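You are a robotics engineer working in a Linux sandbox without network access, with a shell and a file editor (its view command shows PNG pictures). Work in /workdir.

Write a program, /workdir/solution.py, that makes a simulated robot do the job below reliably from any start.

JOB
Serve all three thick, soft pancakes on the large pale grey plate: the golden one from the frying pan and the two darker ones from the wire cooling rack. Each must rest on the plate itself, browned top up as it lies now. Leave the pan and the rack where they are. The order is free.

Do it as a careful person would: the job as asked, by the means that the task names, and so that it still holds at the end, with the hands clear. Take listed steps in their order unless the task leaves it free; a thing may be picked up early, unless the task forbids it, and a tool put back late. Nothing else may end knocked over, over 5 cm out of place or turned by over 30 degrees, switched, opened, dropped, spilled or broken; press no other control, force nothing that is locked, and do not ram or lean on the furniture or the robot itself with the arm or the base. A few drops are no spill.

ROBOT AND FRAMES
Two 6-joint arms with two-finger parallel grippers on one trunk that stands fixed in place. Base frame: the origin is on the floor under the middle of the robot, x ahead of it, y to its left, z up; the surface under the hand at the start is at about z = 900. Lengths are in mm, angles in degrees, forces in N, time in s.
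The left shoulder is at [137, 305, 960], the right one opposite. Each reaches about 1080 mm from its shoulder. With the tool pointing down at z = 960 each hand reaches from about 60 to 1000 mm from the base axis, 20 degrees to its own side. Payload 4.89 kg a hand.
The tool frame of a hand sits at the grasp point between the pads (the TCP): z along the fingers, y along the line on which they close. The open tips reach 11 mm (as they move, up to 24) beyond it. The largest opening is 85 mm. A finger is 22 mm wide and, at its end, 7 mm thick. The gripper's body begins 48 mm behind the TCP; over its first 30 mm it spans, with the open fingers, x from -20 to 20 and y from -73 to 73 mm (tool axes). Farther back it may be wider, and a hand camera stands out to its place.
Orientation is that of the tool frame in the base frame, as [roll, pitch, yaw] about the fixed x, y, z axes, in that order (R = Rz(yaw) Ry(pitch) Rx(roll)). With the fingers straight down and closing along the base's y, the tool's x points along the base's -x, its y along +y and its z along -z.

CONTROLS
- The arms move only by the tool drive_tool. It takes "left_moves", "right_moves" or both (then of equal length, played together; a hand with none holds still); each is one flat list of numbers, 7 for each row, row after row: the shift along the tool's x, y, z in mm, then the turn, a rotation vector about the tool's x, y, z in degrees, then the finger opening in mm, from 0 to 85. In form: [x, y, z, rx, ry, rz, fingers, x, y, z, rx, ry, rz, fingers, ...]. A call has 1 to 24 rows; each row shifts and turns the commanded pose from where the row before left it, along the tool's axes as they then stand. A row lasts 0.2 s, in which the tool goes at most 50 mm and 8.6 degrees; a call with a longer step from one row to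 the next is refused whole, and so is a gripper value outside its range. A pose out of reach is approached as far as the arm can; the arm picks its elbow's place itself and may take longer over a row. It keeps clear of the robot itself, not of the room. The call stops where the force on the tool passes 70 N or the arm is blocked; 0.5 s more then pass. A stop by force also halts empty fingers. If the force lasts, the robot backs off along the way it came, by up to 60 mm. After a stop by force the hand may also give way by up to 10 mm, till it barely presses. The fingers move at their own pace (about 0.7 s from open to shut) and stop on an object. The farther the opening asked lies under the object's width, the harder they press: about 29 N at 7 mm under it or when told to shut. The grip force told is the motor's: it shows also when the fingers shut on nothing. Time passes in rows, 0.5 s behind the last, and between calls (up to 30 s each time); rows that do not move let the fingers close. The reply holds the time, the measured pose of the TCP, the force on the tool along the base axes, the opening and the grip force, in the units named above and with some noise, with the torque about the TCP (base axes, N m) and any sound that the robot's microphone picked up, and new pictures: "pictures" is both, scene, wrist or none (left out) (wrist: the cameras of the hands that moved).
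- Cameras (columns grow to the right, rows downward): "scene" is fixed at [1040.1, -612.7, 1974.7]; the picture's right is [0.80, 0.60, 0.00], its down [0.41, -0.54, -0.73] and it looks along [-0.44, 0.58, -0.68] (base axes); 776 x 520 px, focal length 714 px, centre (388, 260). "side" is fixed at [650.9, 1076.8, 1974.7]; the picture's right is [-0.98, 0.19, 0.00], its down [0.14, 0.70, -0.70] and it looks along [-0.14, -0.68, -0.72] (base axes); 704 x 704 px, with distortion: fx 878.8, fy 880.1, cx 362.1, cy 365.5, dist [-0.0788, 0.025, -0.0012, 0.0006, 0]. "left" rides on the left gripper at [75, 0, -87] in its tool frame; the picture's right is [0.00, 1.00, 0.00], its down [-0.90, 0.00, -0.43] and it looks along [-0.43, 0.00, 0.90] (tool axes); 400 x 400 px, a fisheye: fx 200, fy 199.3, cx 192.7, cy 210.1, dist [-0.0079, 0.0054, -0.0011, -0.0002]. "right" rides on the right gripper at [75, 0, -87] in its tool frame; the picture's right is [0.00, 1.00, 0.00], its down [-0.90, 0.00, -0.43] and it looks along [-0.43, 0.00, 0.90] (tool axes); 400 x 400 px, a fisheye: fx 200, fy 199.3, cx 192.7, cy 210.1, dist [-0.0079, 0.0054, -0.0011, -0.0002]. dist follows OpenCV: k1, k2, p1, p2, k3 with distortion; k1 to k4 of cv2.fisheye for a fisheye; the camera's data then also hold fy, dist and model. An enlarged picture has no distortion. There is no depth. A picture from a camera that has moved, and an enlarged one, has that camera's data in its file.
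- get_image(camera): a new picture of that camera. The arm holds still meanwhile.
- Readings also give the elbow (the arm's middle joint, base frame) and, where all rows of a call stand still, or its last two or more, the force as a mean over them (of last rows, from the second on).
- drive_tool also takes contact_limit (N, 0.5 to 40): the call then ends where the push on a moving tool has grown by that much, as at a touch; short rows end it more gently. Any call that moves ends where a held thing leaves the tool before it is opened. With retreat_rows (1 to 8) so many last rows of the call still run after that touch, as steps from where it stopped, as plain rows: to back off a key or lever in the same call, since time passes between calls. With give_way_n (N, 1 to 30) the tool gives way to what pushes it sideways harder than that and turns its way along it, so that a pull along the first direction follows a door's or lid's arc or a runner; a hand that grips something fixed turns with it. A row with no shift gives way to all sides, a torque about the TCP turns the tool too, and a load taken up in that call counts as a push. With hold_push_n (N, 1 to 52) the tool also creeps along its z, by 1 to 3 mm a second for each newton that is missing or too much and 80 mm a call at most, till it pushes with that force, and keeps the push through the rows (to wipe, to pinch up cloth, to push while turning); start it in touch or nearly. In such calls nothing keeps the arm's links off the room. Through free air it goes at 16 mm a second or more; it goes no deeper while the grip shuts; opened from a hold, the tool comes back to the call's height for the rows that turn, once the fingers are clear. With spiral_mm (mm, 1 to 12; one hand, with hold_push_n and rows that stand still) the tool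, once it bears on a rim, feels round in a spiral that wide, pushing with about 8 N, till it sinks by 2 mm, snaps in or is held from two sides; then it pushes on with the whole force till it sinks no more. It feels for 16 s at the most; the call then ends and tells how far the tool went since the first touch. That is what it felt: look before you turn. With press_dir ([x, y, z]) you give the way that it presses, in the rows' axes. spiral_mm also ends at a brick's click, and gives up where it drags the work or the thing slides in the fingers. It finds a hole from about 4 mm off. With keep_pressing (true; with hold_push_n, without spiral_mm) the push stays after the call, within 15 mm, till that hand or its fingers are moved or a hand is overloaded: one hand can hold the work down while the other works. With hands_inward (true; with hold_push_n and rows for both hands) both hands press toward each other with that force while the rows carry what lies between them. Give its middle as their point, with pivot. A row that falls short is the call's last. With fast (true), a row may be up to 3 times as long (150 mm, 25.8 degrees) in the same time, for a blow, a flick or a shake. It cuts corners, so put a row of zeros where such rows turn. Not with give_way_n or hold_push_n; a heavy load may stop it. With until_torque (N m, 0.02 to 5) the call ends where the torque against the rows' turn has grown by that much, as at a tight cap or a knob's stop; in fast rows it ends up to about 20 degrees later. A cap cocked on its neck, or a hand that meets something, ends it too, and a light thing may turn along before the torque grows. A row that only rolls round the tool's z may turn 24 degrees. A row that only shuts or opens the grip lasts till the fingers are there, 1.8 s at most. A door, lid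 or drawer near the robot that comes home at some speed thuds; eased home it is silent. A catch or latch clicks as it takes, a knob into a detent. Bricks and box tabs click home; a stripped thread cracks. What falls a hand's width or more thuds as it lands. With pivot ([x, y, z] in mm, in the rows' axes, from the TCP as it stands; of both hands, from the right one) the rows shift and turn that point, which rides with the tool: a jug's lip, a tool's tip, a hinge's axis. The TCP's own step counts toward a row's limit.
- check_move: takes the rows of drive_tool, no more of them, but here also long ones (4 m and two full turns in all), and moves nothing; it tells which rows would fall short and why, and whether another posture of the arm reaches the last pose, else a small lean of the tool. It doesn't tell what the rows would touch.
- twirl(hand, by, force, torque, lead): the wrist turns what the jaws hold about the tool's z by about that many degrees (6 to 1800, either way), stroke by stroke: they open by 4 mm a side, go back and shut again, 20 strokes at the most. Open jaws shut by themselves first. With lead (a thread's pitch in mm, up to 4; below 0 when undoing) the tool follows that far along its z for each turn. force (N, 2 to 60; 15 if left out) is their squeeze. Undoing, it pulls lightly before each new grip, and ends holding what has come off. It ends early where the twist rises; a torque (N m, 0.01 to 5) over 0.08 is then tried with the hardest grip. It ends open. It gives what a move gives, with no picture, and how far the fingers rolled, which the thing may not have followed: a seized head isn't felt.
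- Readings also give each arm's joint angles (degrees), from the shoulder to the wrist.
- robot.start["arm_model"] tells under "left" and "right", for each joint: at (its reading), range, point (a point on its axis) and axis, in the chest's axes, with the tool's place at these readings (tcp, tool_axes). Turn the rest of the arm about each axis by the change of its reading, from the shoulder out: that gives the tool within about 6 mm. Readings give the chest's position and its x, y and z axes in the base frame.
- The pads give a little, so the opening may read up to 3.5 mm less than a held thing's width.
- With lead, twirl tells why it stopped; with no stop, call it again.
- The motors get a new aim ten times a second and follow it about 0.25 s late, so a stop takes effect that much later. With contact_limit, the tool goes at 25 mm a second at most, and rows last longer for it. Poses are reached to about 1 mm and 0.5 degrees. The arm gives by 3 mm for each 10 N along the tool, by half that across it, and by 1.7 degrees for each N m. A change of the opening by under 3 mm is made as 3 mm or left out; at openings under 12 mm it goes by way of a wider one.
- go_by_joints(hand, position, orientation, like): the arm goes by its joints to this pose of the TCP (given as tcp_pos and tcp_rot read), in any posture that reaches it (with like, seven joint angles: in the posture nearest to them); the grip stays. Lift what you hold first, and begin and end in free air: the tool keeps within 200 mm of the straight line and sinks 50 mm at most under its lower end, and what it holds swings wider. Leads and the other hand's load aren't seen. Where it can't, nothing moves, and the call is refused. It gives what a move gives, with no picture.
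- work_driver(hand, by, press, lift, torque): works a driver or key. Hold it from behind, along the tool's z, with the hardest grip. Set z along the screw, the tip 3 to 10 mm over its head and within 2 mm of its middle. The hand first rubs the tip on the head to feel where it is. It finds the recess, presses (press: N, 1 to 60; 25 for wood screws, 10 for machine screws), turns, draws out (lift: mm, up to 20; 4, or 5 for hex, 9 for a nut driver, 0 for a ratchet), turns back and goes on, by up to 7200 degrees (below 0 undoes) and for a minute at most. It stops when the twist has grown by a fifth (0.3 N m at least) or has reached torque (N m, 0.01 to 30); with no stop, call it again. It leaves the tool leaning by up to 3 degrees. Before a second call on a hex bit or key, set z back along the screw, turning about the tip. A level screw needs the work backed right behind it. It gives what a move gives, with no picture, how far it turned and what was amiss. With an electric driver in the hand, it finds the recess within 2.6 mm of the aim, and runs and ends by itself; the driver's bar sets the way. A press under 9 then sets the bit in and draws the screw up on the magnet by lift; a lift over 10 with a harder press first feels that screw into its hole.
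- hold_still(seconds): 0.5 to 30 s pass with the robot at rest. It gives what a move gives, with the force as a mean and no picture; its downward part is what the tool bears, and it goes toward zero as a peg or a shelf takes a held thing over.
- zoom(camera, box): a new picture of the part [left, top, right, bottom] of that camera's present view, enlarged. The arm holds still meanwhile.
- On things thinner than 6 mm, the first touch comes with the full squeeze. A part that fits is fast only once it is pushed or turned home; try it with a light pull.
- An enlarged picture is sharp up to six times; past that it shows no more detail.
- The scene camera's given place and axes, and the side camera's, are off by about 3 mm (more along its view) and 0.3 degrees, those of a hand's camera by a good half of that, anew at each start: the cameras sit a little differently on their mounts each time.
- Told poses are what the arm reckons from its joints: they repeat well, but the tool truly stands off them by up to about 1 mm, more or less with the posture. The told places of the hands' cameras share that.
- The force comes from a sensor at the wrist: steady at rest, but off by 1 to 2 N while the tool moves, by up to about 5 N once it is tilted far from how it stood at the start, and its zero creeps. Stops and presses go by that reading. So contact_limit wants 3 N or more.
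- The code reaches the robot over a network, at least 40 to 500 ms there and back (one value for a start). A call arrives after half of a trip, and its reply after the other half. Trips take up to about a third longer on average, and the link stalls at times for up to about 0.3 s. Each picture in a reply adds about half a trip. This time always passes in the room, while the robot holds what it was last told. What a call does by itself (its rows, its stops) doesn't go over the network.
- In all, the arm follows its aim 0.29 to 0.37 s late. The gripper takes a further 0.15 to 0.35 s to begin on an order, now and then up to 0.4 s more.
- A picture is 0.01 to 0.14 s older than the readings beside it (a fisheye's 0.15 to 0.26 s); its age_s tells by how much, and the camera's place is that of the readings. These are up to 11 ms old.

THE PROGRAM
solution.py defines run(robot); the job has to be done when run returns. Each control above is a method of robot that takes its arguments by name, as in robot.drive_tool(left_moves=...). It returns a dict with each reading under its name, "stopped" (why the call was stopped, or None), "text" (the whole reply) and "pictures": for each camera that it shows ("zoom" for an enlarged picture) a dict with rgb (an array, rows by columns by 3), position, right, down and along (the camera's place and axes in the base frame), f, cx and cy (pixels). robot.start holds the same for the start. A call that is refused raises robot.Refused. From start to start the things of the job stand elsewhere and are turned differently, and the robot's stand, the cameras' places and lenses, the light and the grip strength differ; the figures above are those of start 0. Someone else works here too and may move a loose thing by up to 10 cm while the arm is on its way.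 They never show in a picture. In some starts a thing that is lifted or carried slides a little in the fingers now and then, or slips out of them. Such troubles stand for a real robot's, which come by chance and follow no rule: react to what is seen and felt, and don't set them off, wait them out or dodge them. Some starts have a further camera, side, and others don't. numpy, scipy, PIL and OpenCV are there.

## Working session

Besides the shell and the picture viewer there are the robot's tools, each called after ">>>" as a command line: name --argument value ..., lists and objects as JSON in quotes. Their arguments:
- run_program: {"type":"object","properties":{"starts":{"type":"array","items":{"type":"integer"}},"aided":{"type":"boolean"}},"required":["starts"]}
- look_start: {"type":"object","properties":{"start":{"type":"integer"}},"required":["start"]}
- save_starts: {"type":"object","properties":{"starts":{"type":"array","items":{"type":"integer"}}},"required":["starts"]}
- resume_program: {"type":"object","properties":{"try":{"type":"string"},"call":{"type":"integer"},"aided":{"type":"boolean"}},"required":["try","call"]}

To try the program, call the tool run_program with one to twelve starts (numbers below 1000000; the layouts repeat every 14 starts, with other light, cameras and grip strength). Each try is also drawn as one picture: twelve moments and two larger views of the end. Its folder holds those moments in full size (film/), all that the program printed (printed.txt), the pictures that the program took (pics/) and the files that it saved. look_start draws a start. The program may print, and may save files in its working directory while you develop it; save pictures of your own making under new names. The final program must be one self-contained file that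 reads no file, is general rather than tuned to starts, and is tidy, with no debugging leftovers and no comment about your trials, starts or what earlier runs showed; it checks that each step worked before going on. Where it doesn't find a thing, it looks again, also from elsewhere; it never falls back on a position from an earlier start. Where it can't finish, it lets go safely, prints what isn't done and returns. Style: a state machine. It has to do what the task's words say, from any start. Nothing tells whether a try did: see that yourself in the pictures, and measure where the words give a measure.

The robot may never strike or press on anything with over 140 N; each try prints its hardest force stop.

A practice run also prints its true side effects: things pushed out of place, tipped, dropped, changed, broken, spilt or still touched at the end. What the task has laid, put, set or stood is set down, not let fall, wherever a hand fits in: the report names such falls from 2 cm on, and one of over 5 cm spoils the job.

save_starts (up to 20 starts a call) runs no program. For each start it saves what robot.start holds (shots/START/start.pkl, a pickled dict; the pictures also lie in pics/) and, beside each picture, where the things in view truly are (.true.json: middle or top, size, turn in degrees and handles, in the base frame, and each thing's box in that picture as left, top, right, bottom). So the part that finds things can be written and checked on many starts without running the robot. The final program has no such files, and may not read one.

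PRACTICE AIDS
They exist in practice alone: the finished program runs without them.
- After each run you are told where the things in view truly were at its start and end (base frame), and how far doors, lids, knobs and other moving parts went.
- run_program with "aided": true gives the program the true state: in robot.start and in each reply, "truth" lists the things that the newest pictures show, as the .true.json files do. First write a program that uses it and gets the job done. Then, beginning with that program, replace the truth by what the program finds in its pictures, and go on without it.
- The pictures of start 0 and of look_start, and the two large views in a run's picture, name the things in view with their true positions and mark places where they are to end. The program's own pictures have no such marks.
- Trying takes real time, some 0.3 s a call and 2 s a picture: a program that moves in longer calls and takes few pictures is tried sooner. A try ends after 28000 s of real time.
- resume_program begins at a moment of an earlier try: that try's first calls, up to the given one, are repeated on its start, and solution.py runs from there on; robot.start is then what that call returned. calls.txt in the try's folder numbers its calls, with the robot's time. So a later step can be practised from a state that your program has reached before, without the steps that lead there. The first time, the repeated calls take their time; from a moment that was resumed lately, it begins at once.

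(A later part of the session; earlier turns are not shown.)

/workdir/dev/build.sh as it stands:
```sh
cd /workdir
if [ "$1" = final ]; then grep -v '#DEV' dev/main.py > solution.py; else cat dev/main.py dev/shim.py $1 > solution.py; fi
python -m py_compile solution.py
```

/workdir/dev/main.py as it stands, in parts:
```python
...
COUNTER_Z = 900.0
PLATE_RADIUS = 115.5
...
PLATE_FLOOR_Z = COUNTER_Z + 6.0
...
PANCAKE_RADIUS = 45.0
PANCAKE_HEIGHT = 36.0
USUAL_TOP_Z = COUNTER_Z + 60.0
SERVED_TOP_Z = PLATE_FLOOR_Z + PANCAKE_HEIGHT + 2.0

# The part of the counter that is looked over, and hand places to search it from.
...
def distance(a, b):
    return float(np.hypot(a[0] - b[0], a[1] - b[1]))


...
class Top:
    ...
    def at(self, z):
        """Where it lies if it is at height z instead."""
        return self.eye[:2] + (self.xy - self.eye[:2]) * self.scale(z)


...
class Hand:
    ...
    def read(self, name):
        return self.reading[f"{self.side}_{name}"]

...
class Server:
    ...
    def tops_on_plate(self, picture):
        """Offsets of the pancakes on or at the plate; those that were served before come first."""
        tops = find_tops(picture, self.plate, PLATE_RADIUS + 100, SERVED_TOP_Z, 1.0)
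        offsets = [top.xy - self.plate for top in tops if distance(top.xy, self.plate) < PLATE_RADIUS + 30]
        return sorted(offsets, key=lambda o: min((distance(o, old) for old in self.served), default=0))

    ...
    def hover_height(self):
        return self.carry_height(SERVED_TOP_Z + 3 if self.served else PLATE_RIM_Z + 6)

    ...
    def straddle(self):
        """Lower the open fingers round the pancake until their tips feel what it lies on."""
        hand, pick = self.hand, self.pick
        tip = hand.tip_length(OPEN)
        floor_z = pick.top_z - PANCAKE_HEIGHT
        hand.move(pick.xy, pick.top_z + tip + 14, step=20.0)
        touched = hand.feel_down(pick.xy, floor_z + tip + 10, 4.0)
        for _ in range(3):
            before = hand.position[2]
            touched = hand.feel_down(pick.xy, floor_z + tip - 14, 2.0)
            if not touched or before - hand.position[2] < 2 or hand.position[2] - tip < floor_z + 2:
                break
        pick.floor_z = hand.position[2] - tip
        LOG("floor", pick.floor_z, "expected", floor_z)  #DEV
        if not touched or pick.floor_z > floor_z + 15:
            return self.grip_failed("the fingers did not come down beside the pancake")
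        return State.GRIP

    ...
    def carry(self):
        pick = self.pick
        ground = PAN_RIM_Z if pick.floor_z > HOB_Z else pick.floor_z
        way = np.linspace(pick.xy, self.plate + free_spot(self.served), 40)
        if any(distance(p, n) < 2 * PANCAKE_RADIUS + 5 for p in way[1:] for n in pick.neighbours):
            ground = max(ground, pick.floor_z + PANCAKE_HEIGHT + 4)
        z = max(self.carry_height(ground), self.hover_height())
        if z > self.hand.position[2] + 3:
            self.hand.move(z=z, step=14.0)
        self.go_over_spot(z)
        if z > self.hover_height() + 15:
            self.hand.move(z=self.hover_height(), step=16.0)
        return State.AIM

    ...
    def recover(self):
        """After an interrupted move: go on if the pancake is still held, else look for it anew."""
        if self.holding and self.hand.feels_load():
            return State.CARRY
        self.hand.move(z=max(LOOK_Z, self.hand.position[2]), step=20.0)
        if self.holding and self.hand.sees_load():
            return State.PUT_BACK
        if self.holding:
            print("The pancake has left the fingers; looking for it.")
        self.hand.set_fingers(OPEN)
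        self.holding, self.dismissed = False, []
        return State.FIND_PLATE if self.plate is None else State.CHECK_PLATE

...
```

```bash
cd /workdir && ls runs/010_start3 runs/010_start3/film runs/010_start3/pics; cat runs/010_start3/log.txt; cat dev/mont.py
```

```text
runs/010_start3:
calls.txt
film
film.png
log.txt
pics
pics.pkl
printed.txt
solution.py

runs/010_start3/film:
00_0s.png
01_12s.png
02_25s.png
03_38s.png
04_51s.png
05_66s.png
06_77s.png
07_88s.png
08_101s.png
09_118s.png
10_132s.png
11_143s.png

runs/010_start3/pics:
000_left.json
000_left.png
000_right.json
000_right.png
000_scene.json
000_scene.png
000_side.json
000_side.png
004_left.json
004_left.png
006_left.json
006_left.png
009_left.json
009_left.png
010_zoom.json
010_zoom.png
014_zoom.json
014_zoom.png
015_zoom.json
015_zoom.png
017_zoom.json
017_zoom.png
032_left.json
032_left.png
039_left.json
039_left.png
042_left.json
042_left.png
044_left.json
044_left.png
045_zoom.json
045_zoom.png
048_zoom.json
048_zoom.png
062_left.json
062_left.png
070_left.json
070_left.png
072_left.json
072_left.png
075_left.json
075_left.png
076_zoom.json
076_zoom.png
078_zoom.json
078_zoom.png
093_left.json
093_left.png
101_left.json
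101_left.png
== MAKE_ROOM
plate [500.1 469.4] 312 112.8
  1 t3.9 [330.5, 452.1, 1239.6] q6 -36.5 Fz 0.2 w 85.3 gf 0.0  large[481, 91, 931, 951] servi[495, 461, 912, 0] golde[849, 509, 960, 977] small[480, -31, 929, 944] 
== CHECK_PLATE
  2 t6.6 [573.3, 468.2, 1059.2] q6 -20.6 Fz 0.0 w 85.3 gf 0.0  fryin[942, 493, 977, 0] 
  3 get_image left 
plate [496.  461.2] 333 116.3
offsets [] served 0
== CHOOSE
sightings [array([489. , 116.4]), array([499.3, -41.2]), array([850.8, 501.3])]
== APPROACH
  4 t10.5 [488.9, 41.7, 1059.8] q6 -62.0 Fz -0.4 w 85.3 gf 0.0  cooli[480, 30, 908, 0] 
  5 get_image left 
  6 t11.9 [480.3, 21.8, 1059.6] q6 -59.7 Fz -0.1 w 85.3 gf 0.0  
  7 get_image left 
== CALIBRATE
  8 zoom left 
  9 t18.1 [481.7, 163.1, 1059.3] q6 97.9 Fz -0.1 w 85.3 gf 0.1  
  10 t19.4 [481.0, 168.8, 1059.7] q6 104.5 Fz -0.2 w 85.3 gf 0.1  
  11 zoom left 
eye error [ 1.  -0.5  0. ]
== MEASURE
  12 zoom left 
  13 t22.6 [481.9, 92.7, 1044.9] q6 164.1 Fz 0.2 w 85.3 gf 0.2  
  14 zoom left 
top_z 949.5 gap 0.1
pick [481.5  92. ] 51.0 88.3
== STRADDLE
  15 t25.0 [481.3, 91.9, 974.6] q6 164.4 Fz 0.3 w 85.3 gf 0.0  
  16 t28.1 [481.1, 91.7, 934.4] q6 164.7 Fz 0.3 w 85.3 gf 0.1  
  17 t30.0 [481.3, 91.4, 927.3] q6 164.7 Fz 1.0 w 85.3 gf 0.1  large[482, 92, 931, 950] stopped in row 6 (left hand): the force on the tool changed by as much as was asked; the commanded pose now li
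  18 t31.2 [481.4, 91.2, 927.0] q6 164.6 Fz 0.3 w 85.3 gf 0.4  stopped in row 3 (left hand): the force on the tool changed by as much as was asked; the commanded pose now li
floor 916.0 expected 913.5
== GRIP
  19 t32.9 [481.2, 91.3, 930.2] q6 164.6 Fz 0.5 w 79.5 gf 0.9  
  20 t35.6 [481.7, 91.4, 933.0] q6 164.6 Fz -0.2 w 73.1 gf 0.8  large[483, 92, 931, 951] 
  21 t38.3 [481.7, 91.2, 934.9] q6 164.6 Fz -0.6 w 66.7 gf 1.6  large[482, 92, 932, 951] 
  22 t40.2 [481.4, 91.4, 956.3] q6 164.6 Fz -0.9 w 66.7 gf 1.2  large[483, 92, 949, 971] 
== CARRY
  23 t41.2 [481.3, 91.5, 963.4] q6 164.6 Fz -1.3 w 66.7 gf 1.2  large[483, 92, 955, 978] 
  24 t45.4 [469.8, 510.4, 962.7] q6 88.8 Fz -0.7 w 66.7 gf 1.1  large[471, 512, 954, 977] 
== AIM
  25 get_image left  large[471, 511, 954, 977]
plate [495.7 463.6] 204 115.6
aim offsets [array([-36.1,  71.2])]
== SET_DOWN
  26 t46.8 [467.4, 512.1, 963.7] q6 88.2 Fz -0.8 w 66.7 gf 1.2  large[469, 513, 954, 977] 
  27 t49.0 [467.8, 512.3, 929.2] q6 88.5 Fz -0.4 w 66.7 gf 1.6  large[469, 513, 925, 947] 
  28 t50.7 [467.7, 512.3, 929.2] q6 88.5 Fz -0.2 w 84.7 gf 0.0  large[470, 512, 924, 946] 
  29 t53.5 [467.8, 512.4, 1059.8] q6 88.2 Fz -0.3 w 84.7 gf 0.1  
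== CHECK_PLATE
  30 t54.5 [459.2, 528.0, 1060.0] q6 85.8 Fz 0.2 w 84.7 gf 0.1  
  31 get_image left 
plate [495.5 462. ] 309 116.4
offsets [array([-25.4,  50.4])] served 1
== CHOOSE
sightings [array([499.3, -41.2]), array([850.8, 501.3])]
== APPROACH
  32 t58.5 [500.6, 32.2, 1058.7] q6 118.3 Fz -0.7 w 84.7 gf 0.0  
  33 get_image left 
  34 t59.8 [483.3, 46.5, 1059.9] q6 117.7 Fz 0.4 w 84.7 gf 0.1  
  35 get_image left 
== MEASURE
  36 zoom left 
  37 t65.5 [480.9, -27.7, 1045.0] q6 -13.7 Fz -0.2 w 84.7 gf 0.1  
  38 zoom left 
top_z 944.6 gap 0.0
pick [480.5 -27.3] 42.0 79.0
== STRADDLE
  39 t67.9 [480.1, -27.6, 969.6] q6 -13.8 Fz 0.0 w 84.7 gf 0.0  
  40 t70.9 [479.9, -27.7, 929.6] q6 -13.8 Fz 0.2 w 84.7 gf 0.0  
  41 t72.4 [480.2, -27.7, 927.1] q6 -13.8 Fz 0.7 w 84.7 gf 0.2  stopped in row 4 (left hand): the force on the tool changed by as much as was asked; the commanded pose now li
  42 t73.7 [480.2, -27.7, 927.1] q6 -13.8 Fz 1.1 w 85.3 gf 1.0  stopped in row 3 (left hand): the force on the tool changed by as much as was asked; the commanded pose now li
floor 916.1 expected 908.6
== GRIP
  43 t75.2 [479.9, -27.7, 931.3] q6 -13.8 Fz 0.0 w 77.1 gf 0.0  small[480, -30, 929, 944] 
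  44 t76.8 [480.2, -27.7, 934.5] q6 -13.8 Fz -0.3 w 68.4 gf 0.7  small[481, -30, 929, 944] 
  45 t78.5 [480.0, -27.8, 936.4] q6 -13.8 Fz 0.2 w 58.9 gf 1.6  small[481, -30, 930, 945] 
  46 t80.3 [479.9, -27.6, 958.1] q6 -13.6 Fz -1.4 w 58.3 gf 1.2  small[481, -30, 947, 963] 
== CARRY
  47 t81.9 [480.0, -27.6, 982.3] q6 -13.8 Fz -1.2 w 58.3 gf 0.7  small[481, -30, 970, 987] 
  48 t86.4 [467.3, 415.5, 981.9] q6 -141.5 Fz -0.3 w 58.3 gf 0.8  small[466, 415, 969, 987] 
== AIM
  49 get_image left 
plate [495.4 461.6] 210 116.4
aim offsets [array([-24.3,  50.8])]
== SET_DOWN
  50 t87.7 [464.2, 415.5, 982.0] q6 -141.6 Fz -0.8 w 58.3 gf 1.2  small[463, 415, 969, 987] 
  51 t90.8 [464.2, 415.1, 932.4] q6 -142.0 Fz 0.2 w 58.3 gf 1.0  small[463, 415, 922, 940] 
  52 t92.4 [464.2, 415.1, 932.4] q6 -142.0 Fz 0.6 w 85.3 gf 0.0  small[463, 415, 921, 939] 
  53 t95.2 [463.9, 415.3, 1059.2] q6 -142.1 Fz -0.6 w 85.3 gf 0.1  
== CHECK_PLATE
  54 t96.3 [454.0, 399.8, 1060.1] q6 -139.9 Fz -0.3 w 85.3 gf 0.1  
  55 get_image left 
plate [495.1 461.1] 291 116.3
offsets [array([-25.4,  50.7]), array([-29.8, -42. ])] served 2
== CHOOSE
sightings [array([850.8, 501.3])]
== APPROACH
  56 t99.7 [850.0, 427.1, 1060.8] q6 -100.3 Fz -0.4 w 85.3 gf 0.1  
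  57 get_image left 
  58 t101.0 [843.2, 441.2, 1059.9] q6 -101.5 Fz 0.2 w 85.3 gf 0.1  
  59 get_image left 
== MEASURE
  60 zoom left 
  61 t103.4 [844.2, 506.9, 1044.6] q6 -106.2 Fz 0.1 w 85.3 gf 0.0  
  62 zoom left 
top_z 977.0 gap 0.1
pick [844.5 507.9] 0.0 85.2
== STRADDLE
  63 t105.6 [844.4, 507.9, 1002.2] q6 -106.0 Fz 0.2 w 85.3 gf 0.1  
  64 t108.7 [844.3, 507.7, 961.4] q6 -105.9 Fz 0.1 w 85.3 gf 0.1  
  65 t110.4 [844.2, 507.7, 955.3] q6 -105.8 Fz 0.7 w 85.3 gf 0.1  stopped in row 5 (left hand): the force on the tool changed by as much as was asked; the commanded pose now li
  66 t111.7 [844.2, 507.7, 955.3] q6 -105.8 Fz 1.3 w 85.3 gf 0.2  stopped in row 3 (left hand): the force on the tool changed by as much as was asked; the commanded pose now li
floor 944.3 expected 941.0
== GRIP
  67 t117.7 [844.2, 507.4, 958.7] q6 -105.8 Fz -0.3 w 78.3 gf 0.2  golde[847, 509, 960, 977] 
  68 t120.0 [844.4, 507.3, 961.7] q6 -105.8 Fz -0.1 w 68.4 gf 1.6  
  69 t121.7 [844.5, 507.4, 963.8] q6 -105.8 Fz -0.4 w 64.7 gf 1.5  golde[847, 509, 960, 978] 
  70 t123.5 [844.2, 508.0, 985.2] q6 -106.0 Fz -1.2 w 64.4 gf 0.9  golde[847, 509, 979, 998] 
== CARRY
  71 t125.4 [844.7, 507.4, 1021.4] q6 -105.8 Fz -1.4 w 64.4 gf 1.4  golde[847, 509, 1015, 1034] 
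  72 t129.0 [550.1, 458.3, 1021.6] q6 -24.4 Fz -0.6 w 64.4 gf 1.1  golde[550, 461, 1015, 1035] 
  73 t130.9 [550.7, 458.2, 982.0] q6 -24.4 Fz -0.6 w 64.4 gf 0.9  golde[550, 460, 975, 995] 
== AIM
  74 get_image left 
plate [494.2 465.5] 183 114.2
aim offsets [array([-29.4, -45.3]), array([-24.4,  47. ])]
== SET_DOWN
  75 t132.2 [550.1, 462.3, 981.7] q6 -24.8 Fz -1.2 w 64.4 gf 0.5  golde[550, 465, 975, 995] 
  76 t135.2 [549.2, 462.5, 929.5] q6 -24.9 Fz -0.2 w 64.4 gf 1.6  golde[549, 465, 925, 945] 
  77 t136.9 [549.2, 462.5, 929.5] q6 -24.9 Fz -0.1 w 85.3 gf 0.0  golde[548, 464, 924, 944] 
  78 t139.7 [549.4, 462.3, 1060.0] q6 -24.9 Fz -0.2 w 85.3 gf 0.1  
== CHECK_PLATE
  79 t140.8 [568.9, 459.3, 1059.6] q6 -23.7 Fz -0.3 w 85.3 gf 0.0  
  80 get_image left 
plate [495.9 461.3] 243 116.3
offsets [array([-30.3, -42.2]), array([-25.7,  50.7]), array([48.6,  1.6])] served 3
== FINISH
  81 t142.7 [568.3, 459.2, 1140.0] q6 -23.7 Fz -0.3 w 85.3 gf 0.0  
import sys,pickle,numpy as np,cv2
from PIL import Image
out=sys.argv[1]; cols=int(sys.argv[2]); S=int(sys.argv[3]); ims=[]
for f in sys.argv[4:]:
    if f.endswith('.pkl'): L=[p['rgb'] for p in pickle.load(open(f,'rb'))['pictures'].values()]
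    else: L=[np.array(Image.open(f).convert('RGB'))]
    for a in L:
        k=S/max(a.shape[:2]); a=cv2.resize(a,None,fx=k,fy=k,interpolation=cv2.INTER_AREA if k<1 else cv2.INTER_CUBIC)
        b=np.zeros((S,S,3),np.uint8); b[:a.shape[0],:a.shape[1]]=a[:S,:S]
        cv2.putText(b,f.split('/')[-1],(4,14),0,.5,(0,255,0),1); ims.append(b)
while len(ims)%cols: ims.append(ims[0]*0)
Image.fromarray(np.vstack([np.hstack(ims[i:i+cols]) for i in range(0,len(ims),cols)])).save(out)
```

View /workdir/runs/010_start3/film.png

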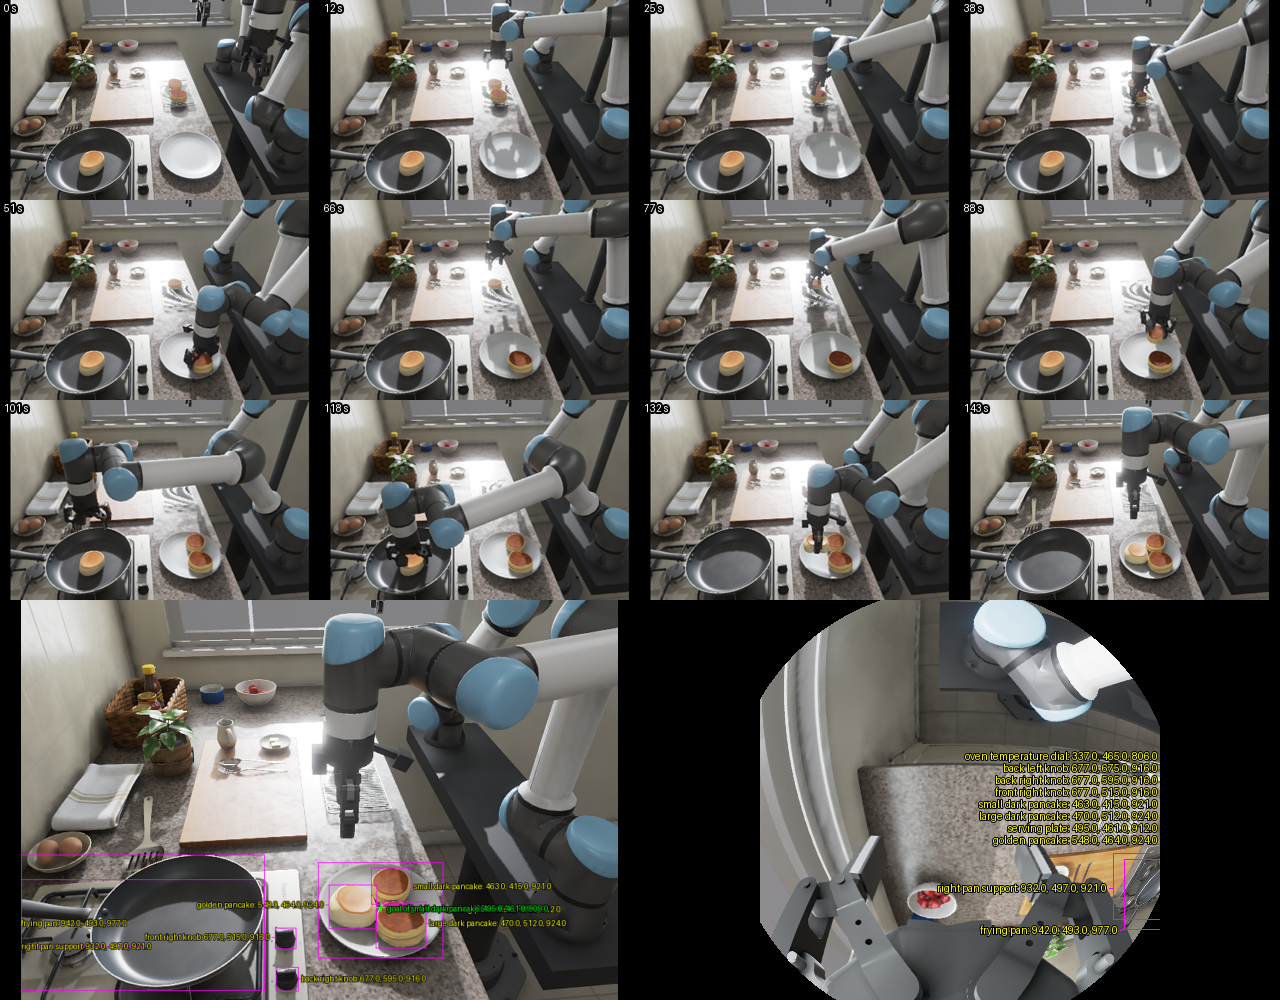

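```bash
cd /workdir && python dev/mont.py /tmp/m.png 2 700 runs/010_start3/pics/093_left.png runs/010_start3/pics/101_left.png runs/010_start3/pics/032_left.png runs/010_start3/pics/062_left.png
```

```text
(no output)
```

View /tmp/m.png

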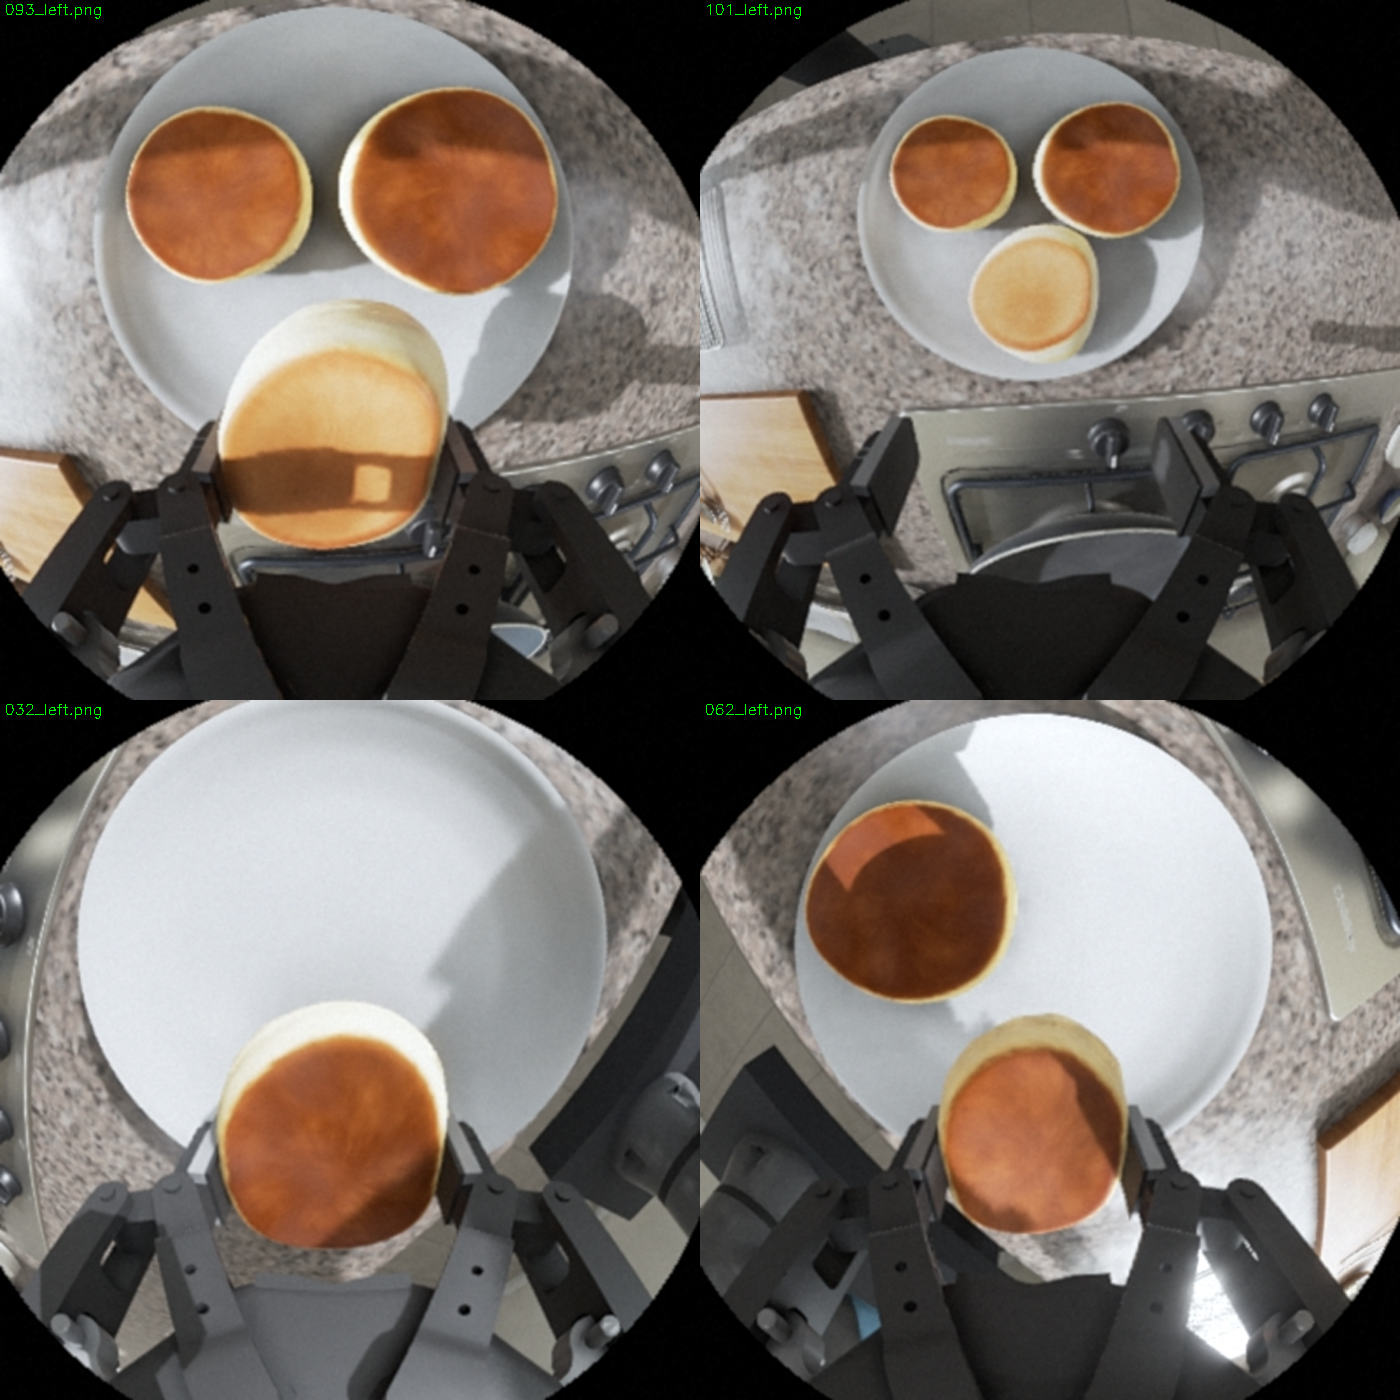

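```bash
cd /workdir && python - <<'E'
p='dev/main.py'; s=open(p).read()
s=s.replace('''PANCAKE_HEIGHT = 36.0
USUAL_TOP_Z = COUNTER_Z + 60.0
SERVED_TOP_Z = PLATE_FLOOR_Z + PANCAKE_HEIGHT + 2.0
''','''PANCAKE_HEIGHT = 33.0
USUAL_TOP_Z = COUNTER_Z + 60.0
SERVED_TOP_Z = PLATE_FLOOR_Z + PANCAKE_HEIGHT + 3.0
''')
s=s.replace('''        offsets = [top.xy - self.plate for top in tops if distance(top.xy, self.plate) < PLATE_RADIUS + 30]
''','''        if self.holding:
            held = self.hand.position
            tops = [top for top in tops if distance(top.at(held[2] + 10), held) > 30]
        offsets = [top.xy - self.plate for top in tops if distance(top.xy, self.plate) < PLATE_RADIUS + 30]
''')
s=s.replace("SERVED_TOP_Z + 3 if self.served","SERVED_TOP_Z + 5 if self.served")
s=s.replace("pick.floor_z + PANCAKE_HEIGHT + 4)","pick.floor_z + PANCAKE_HEIGHT + 7)")
s=s.replace("pick.floor_z > floor_z + 15","pick.floor_z > floor_z + 13")
open(p,'w').write(s)
E
sh dev/build.sh
```

```text
(no output)
```

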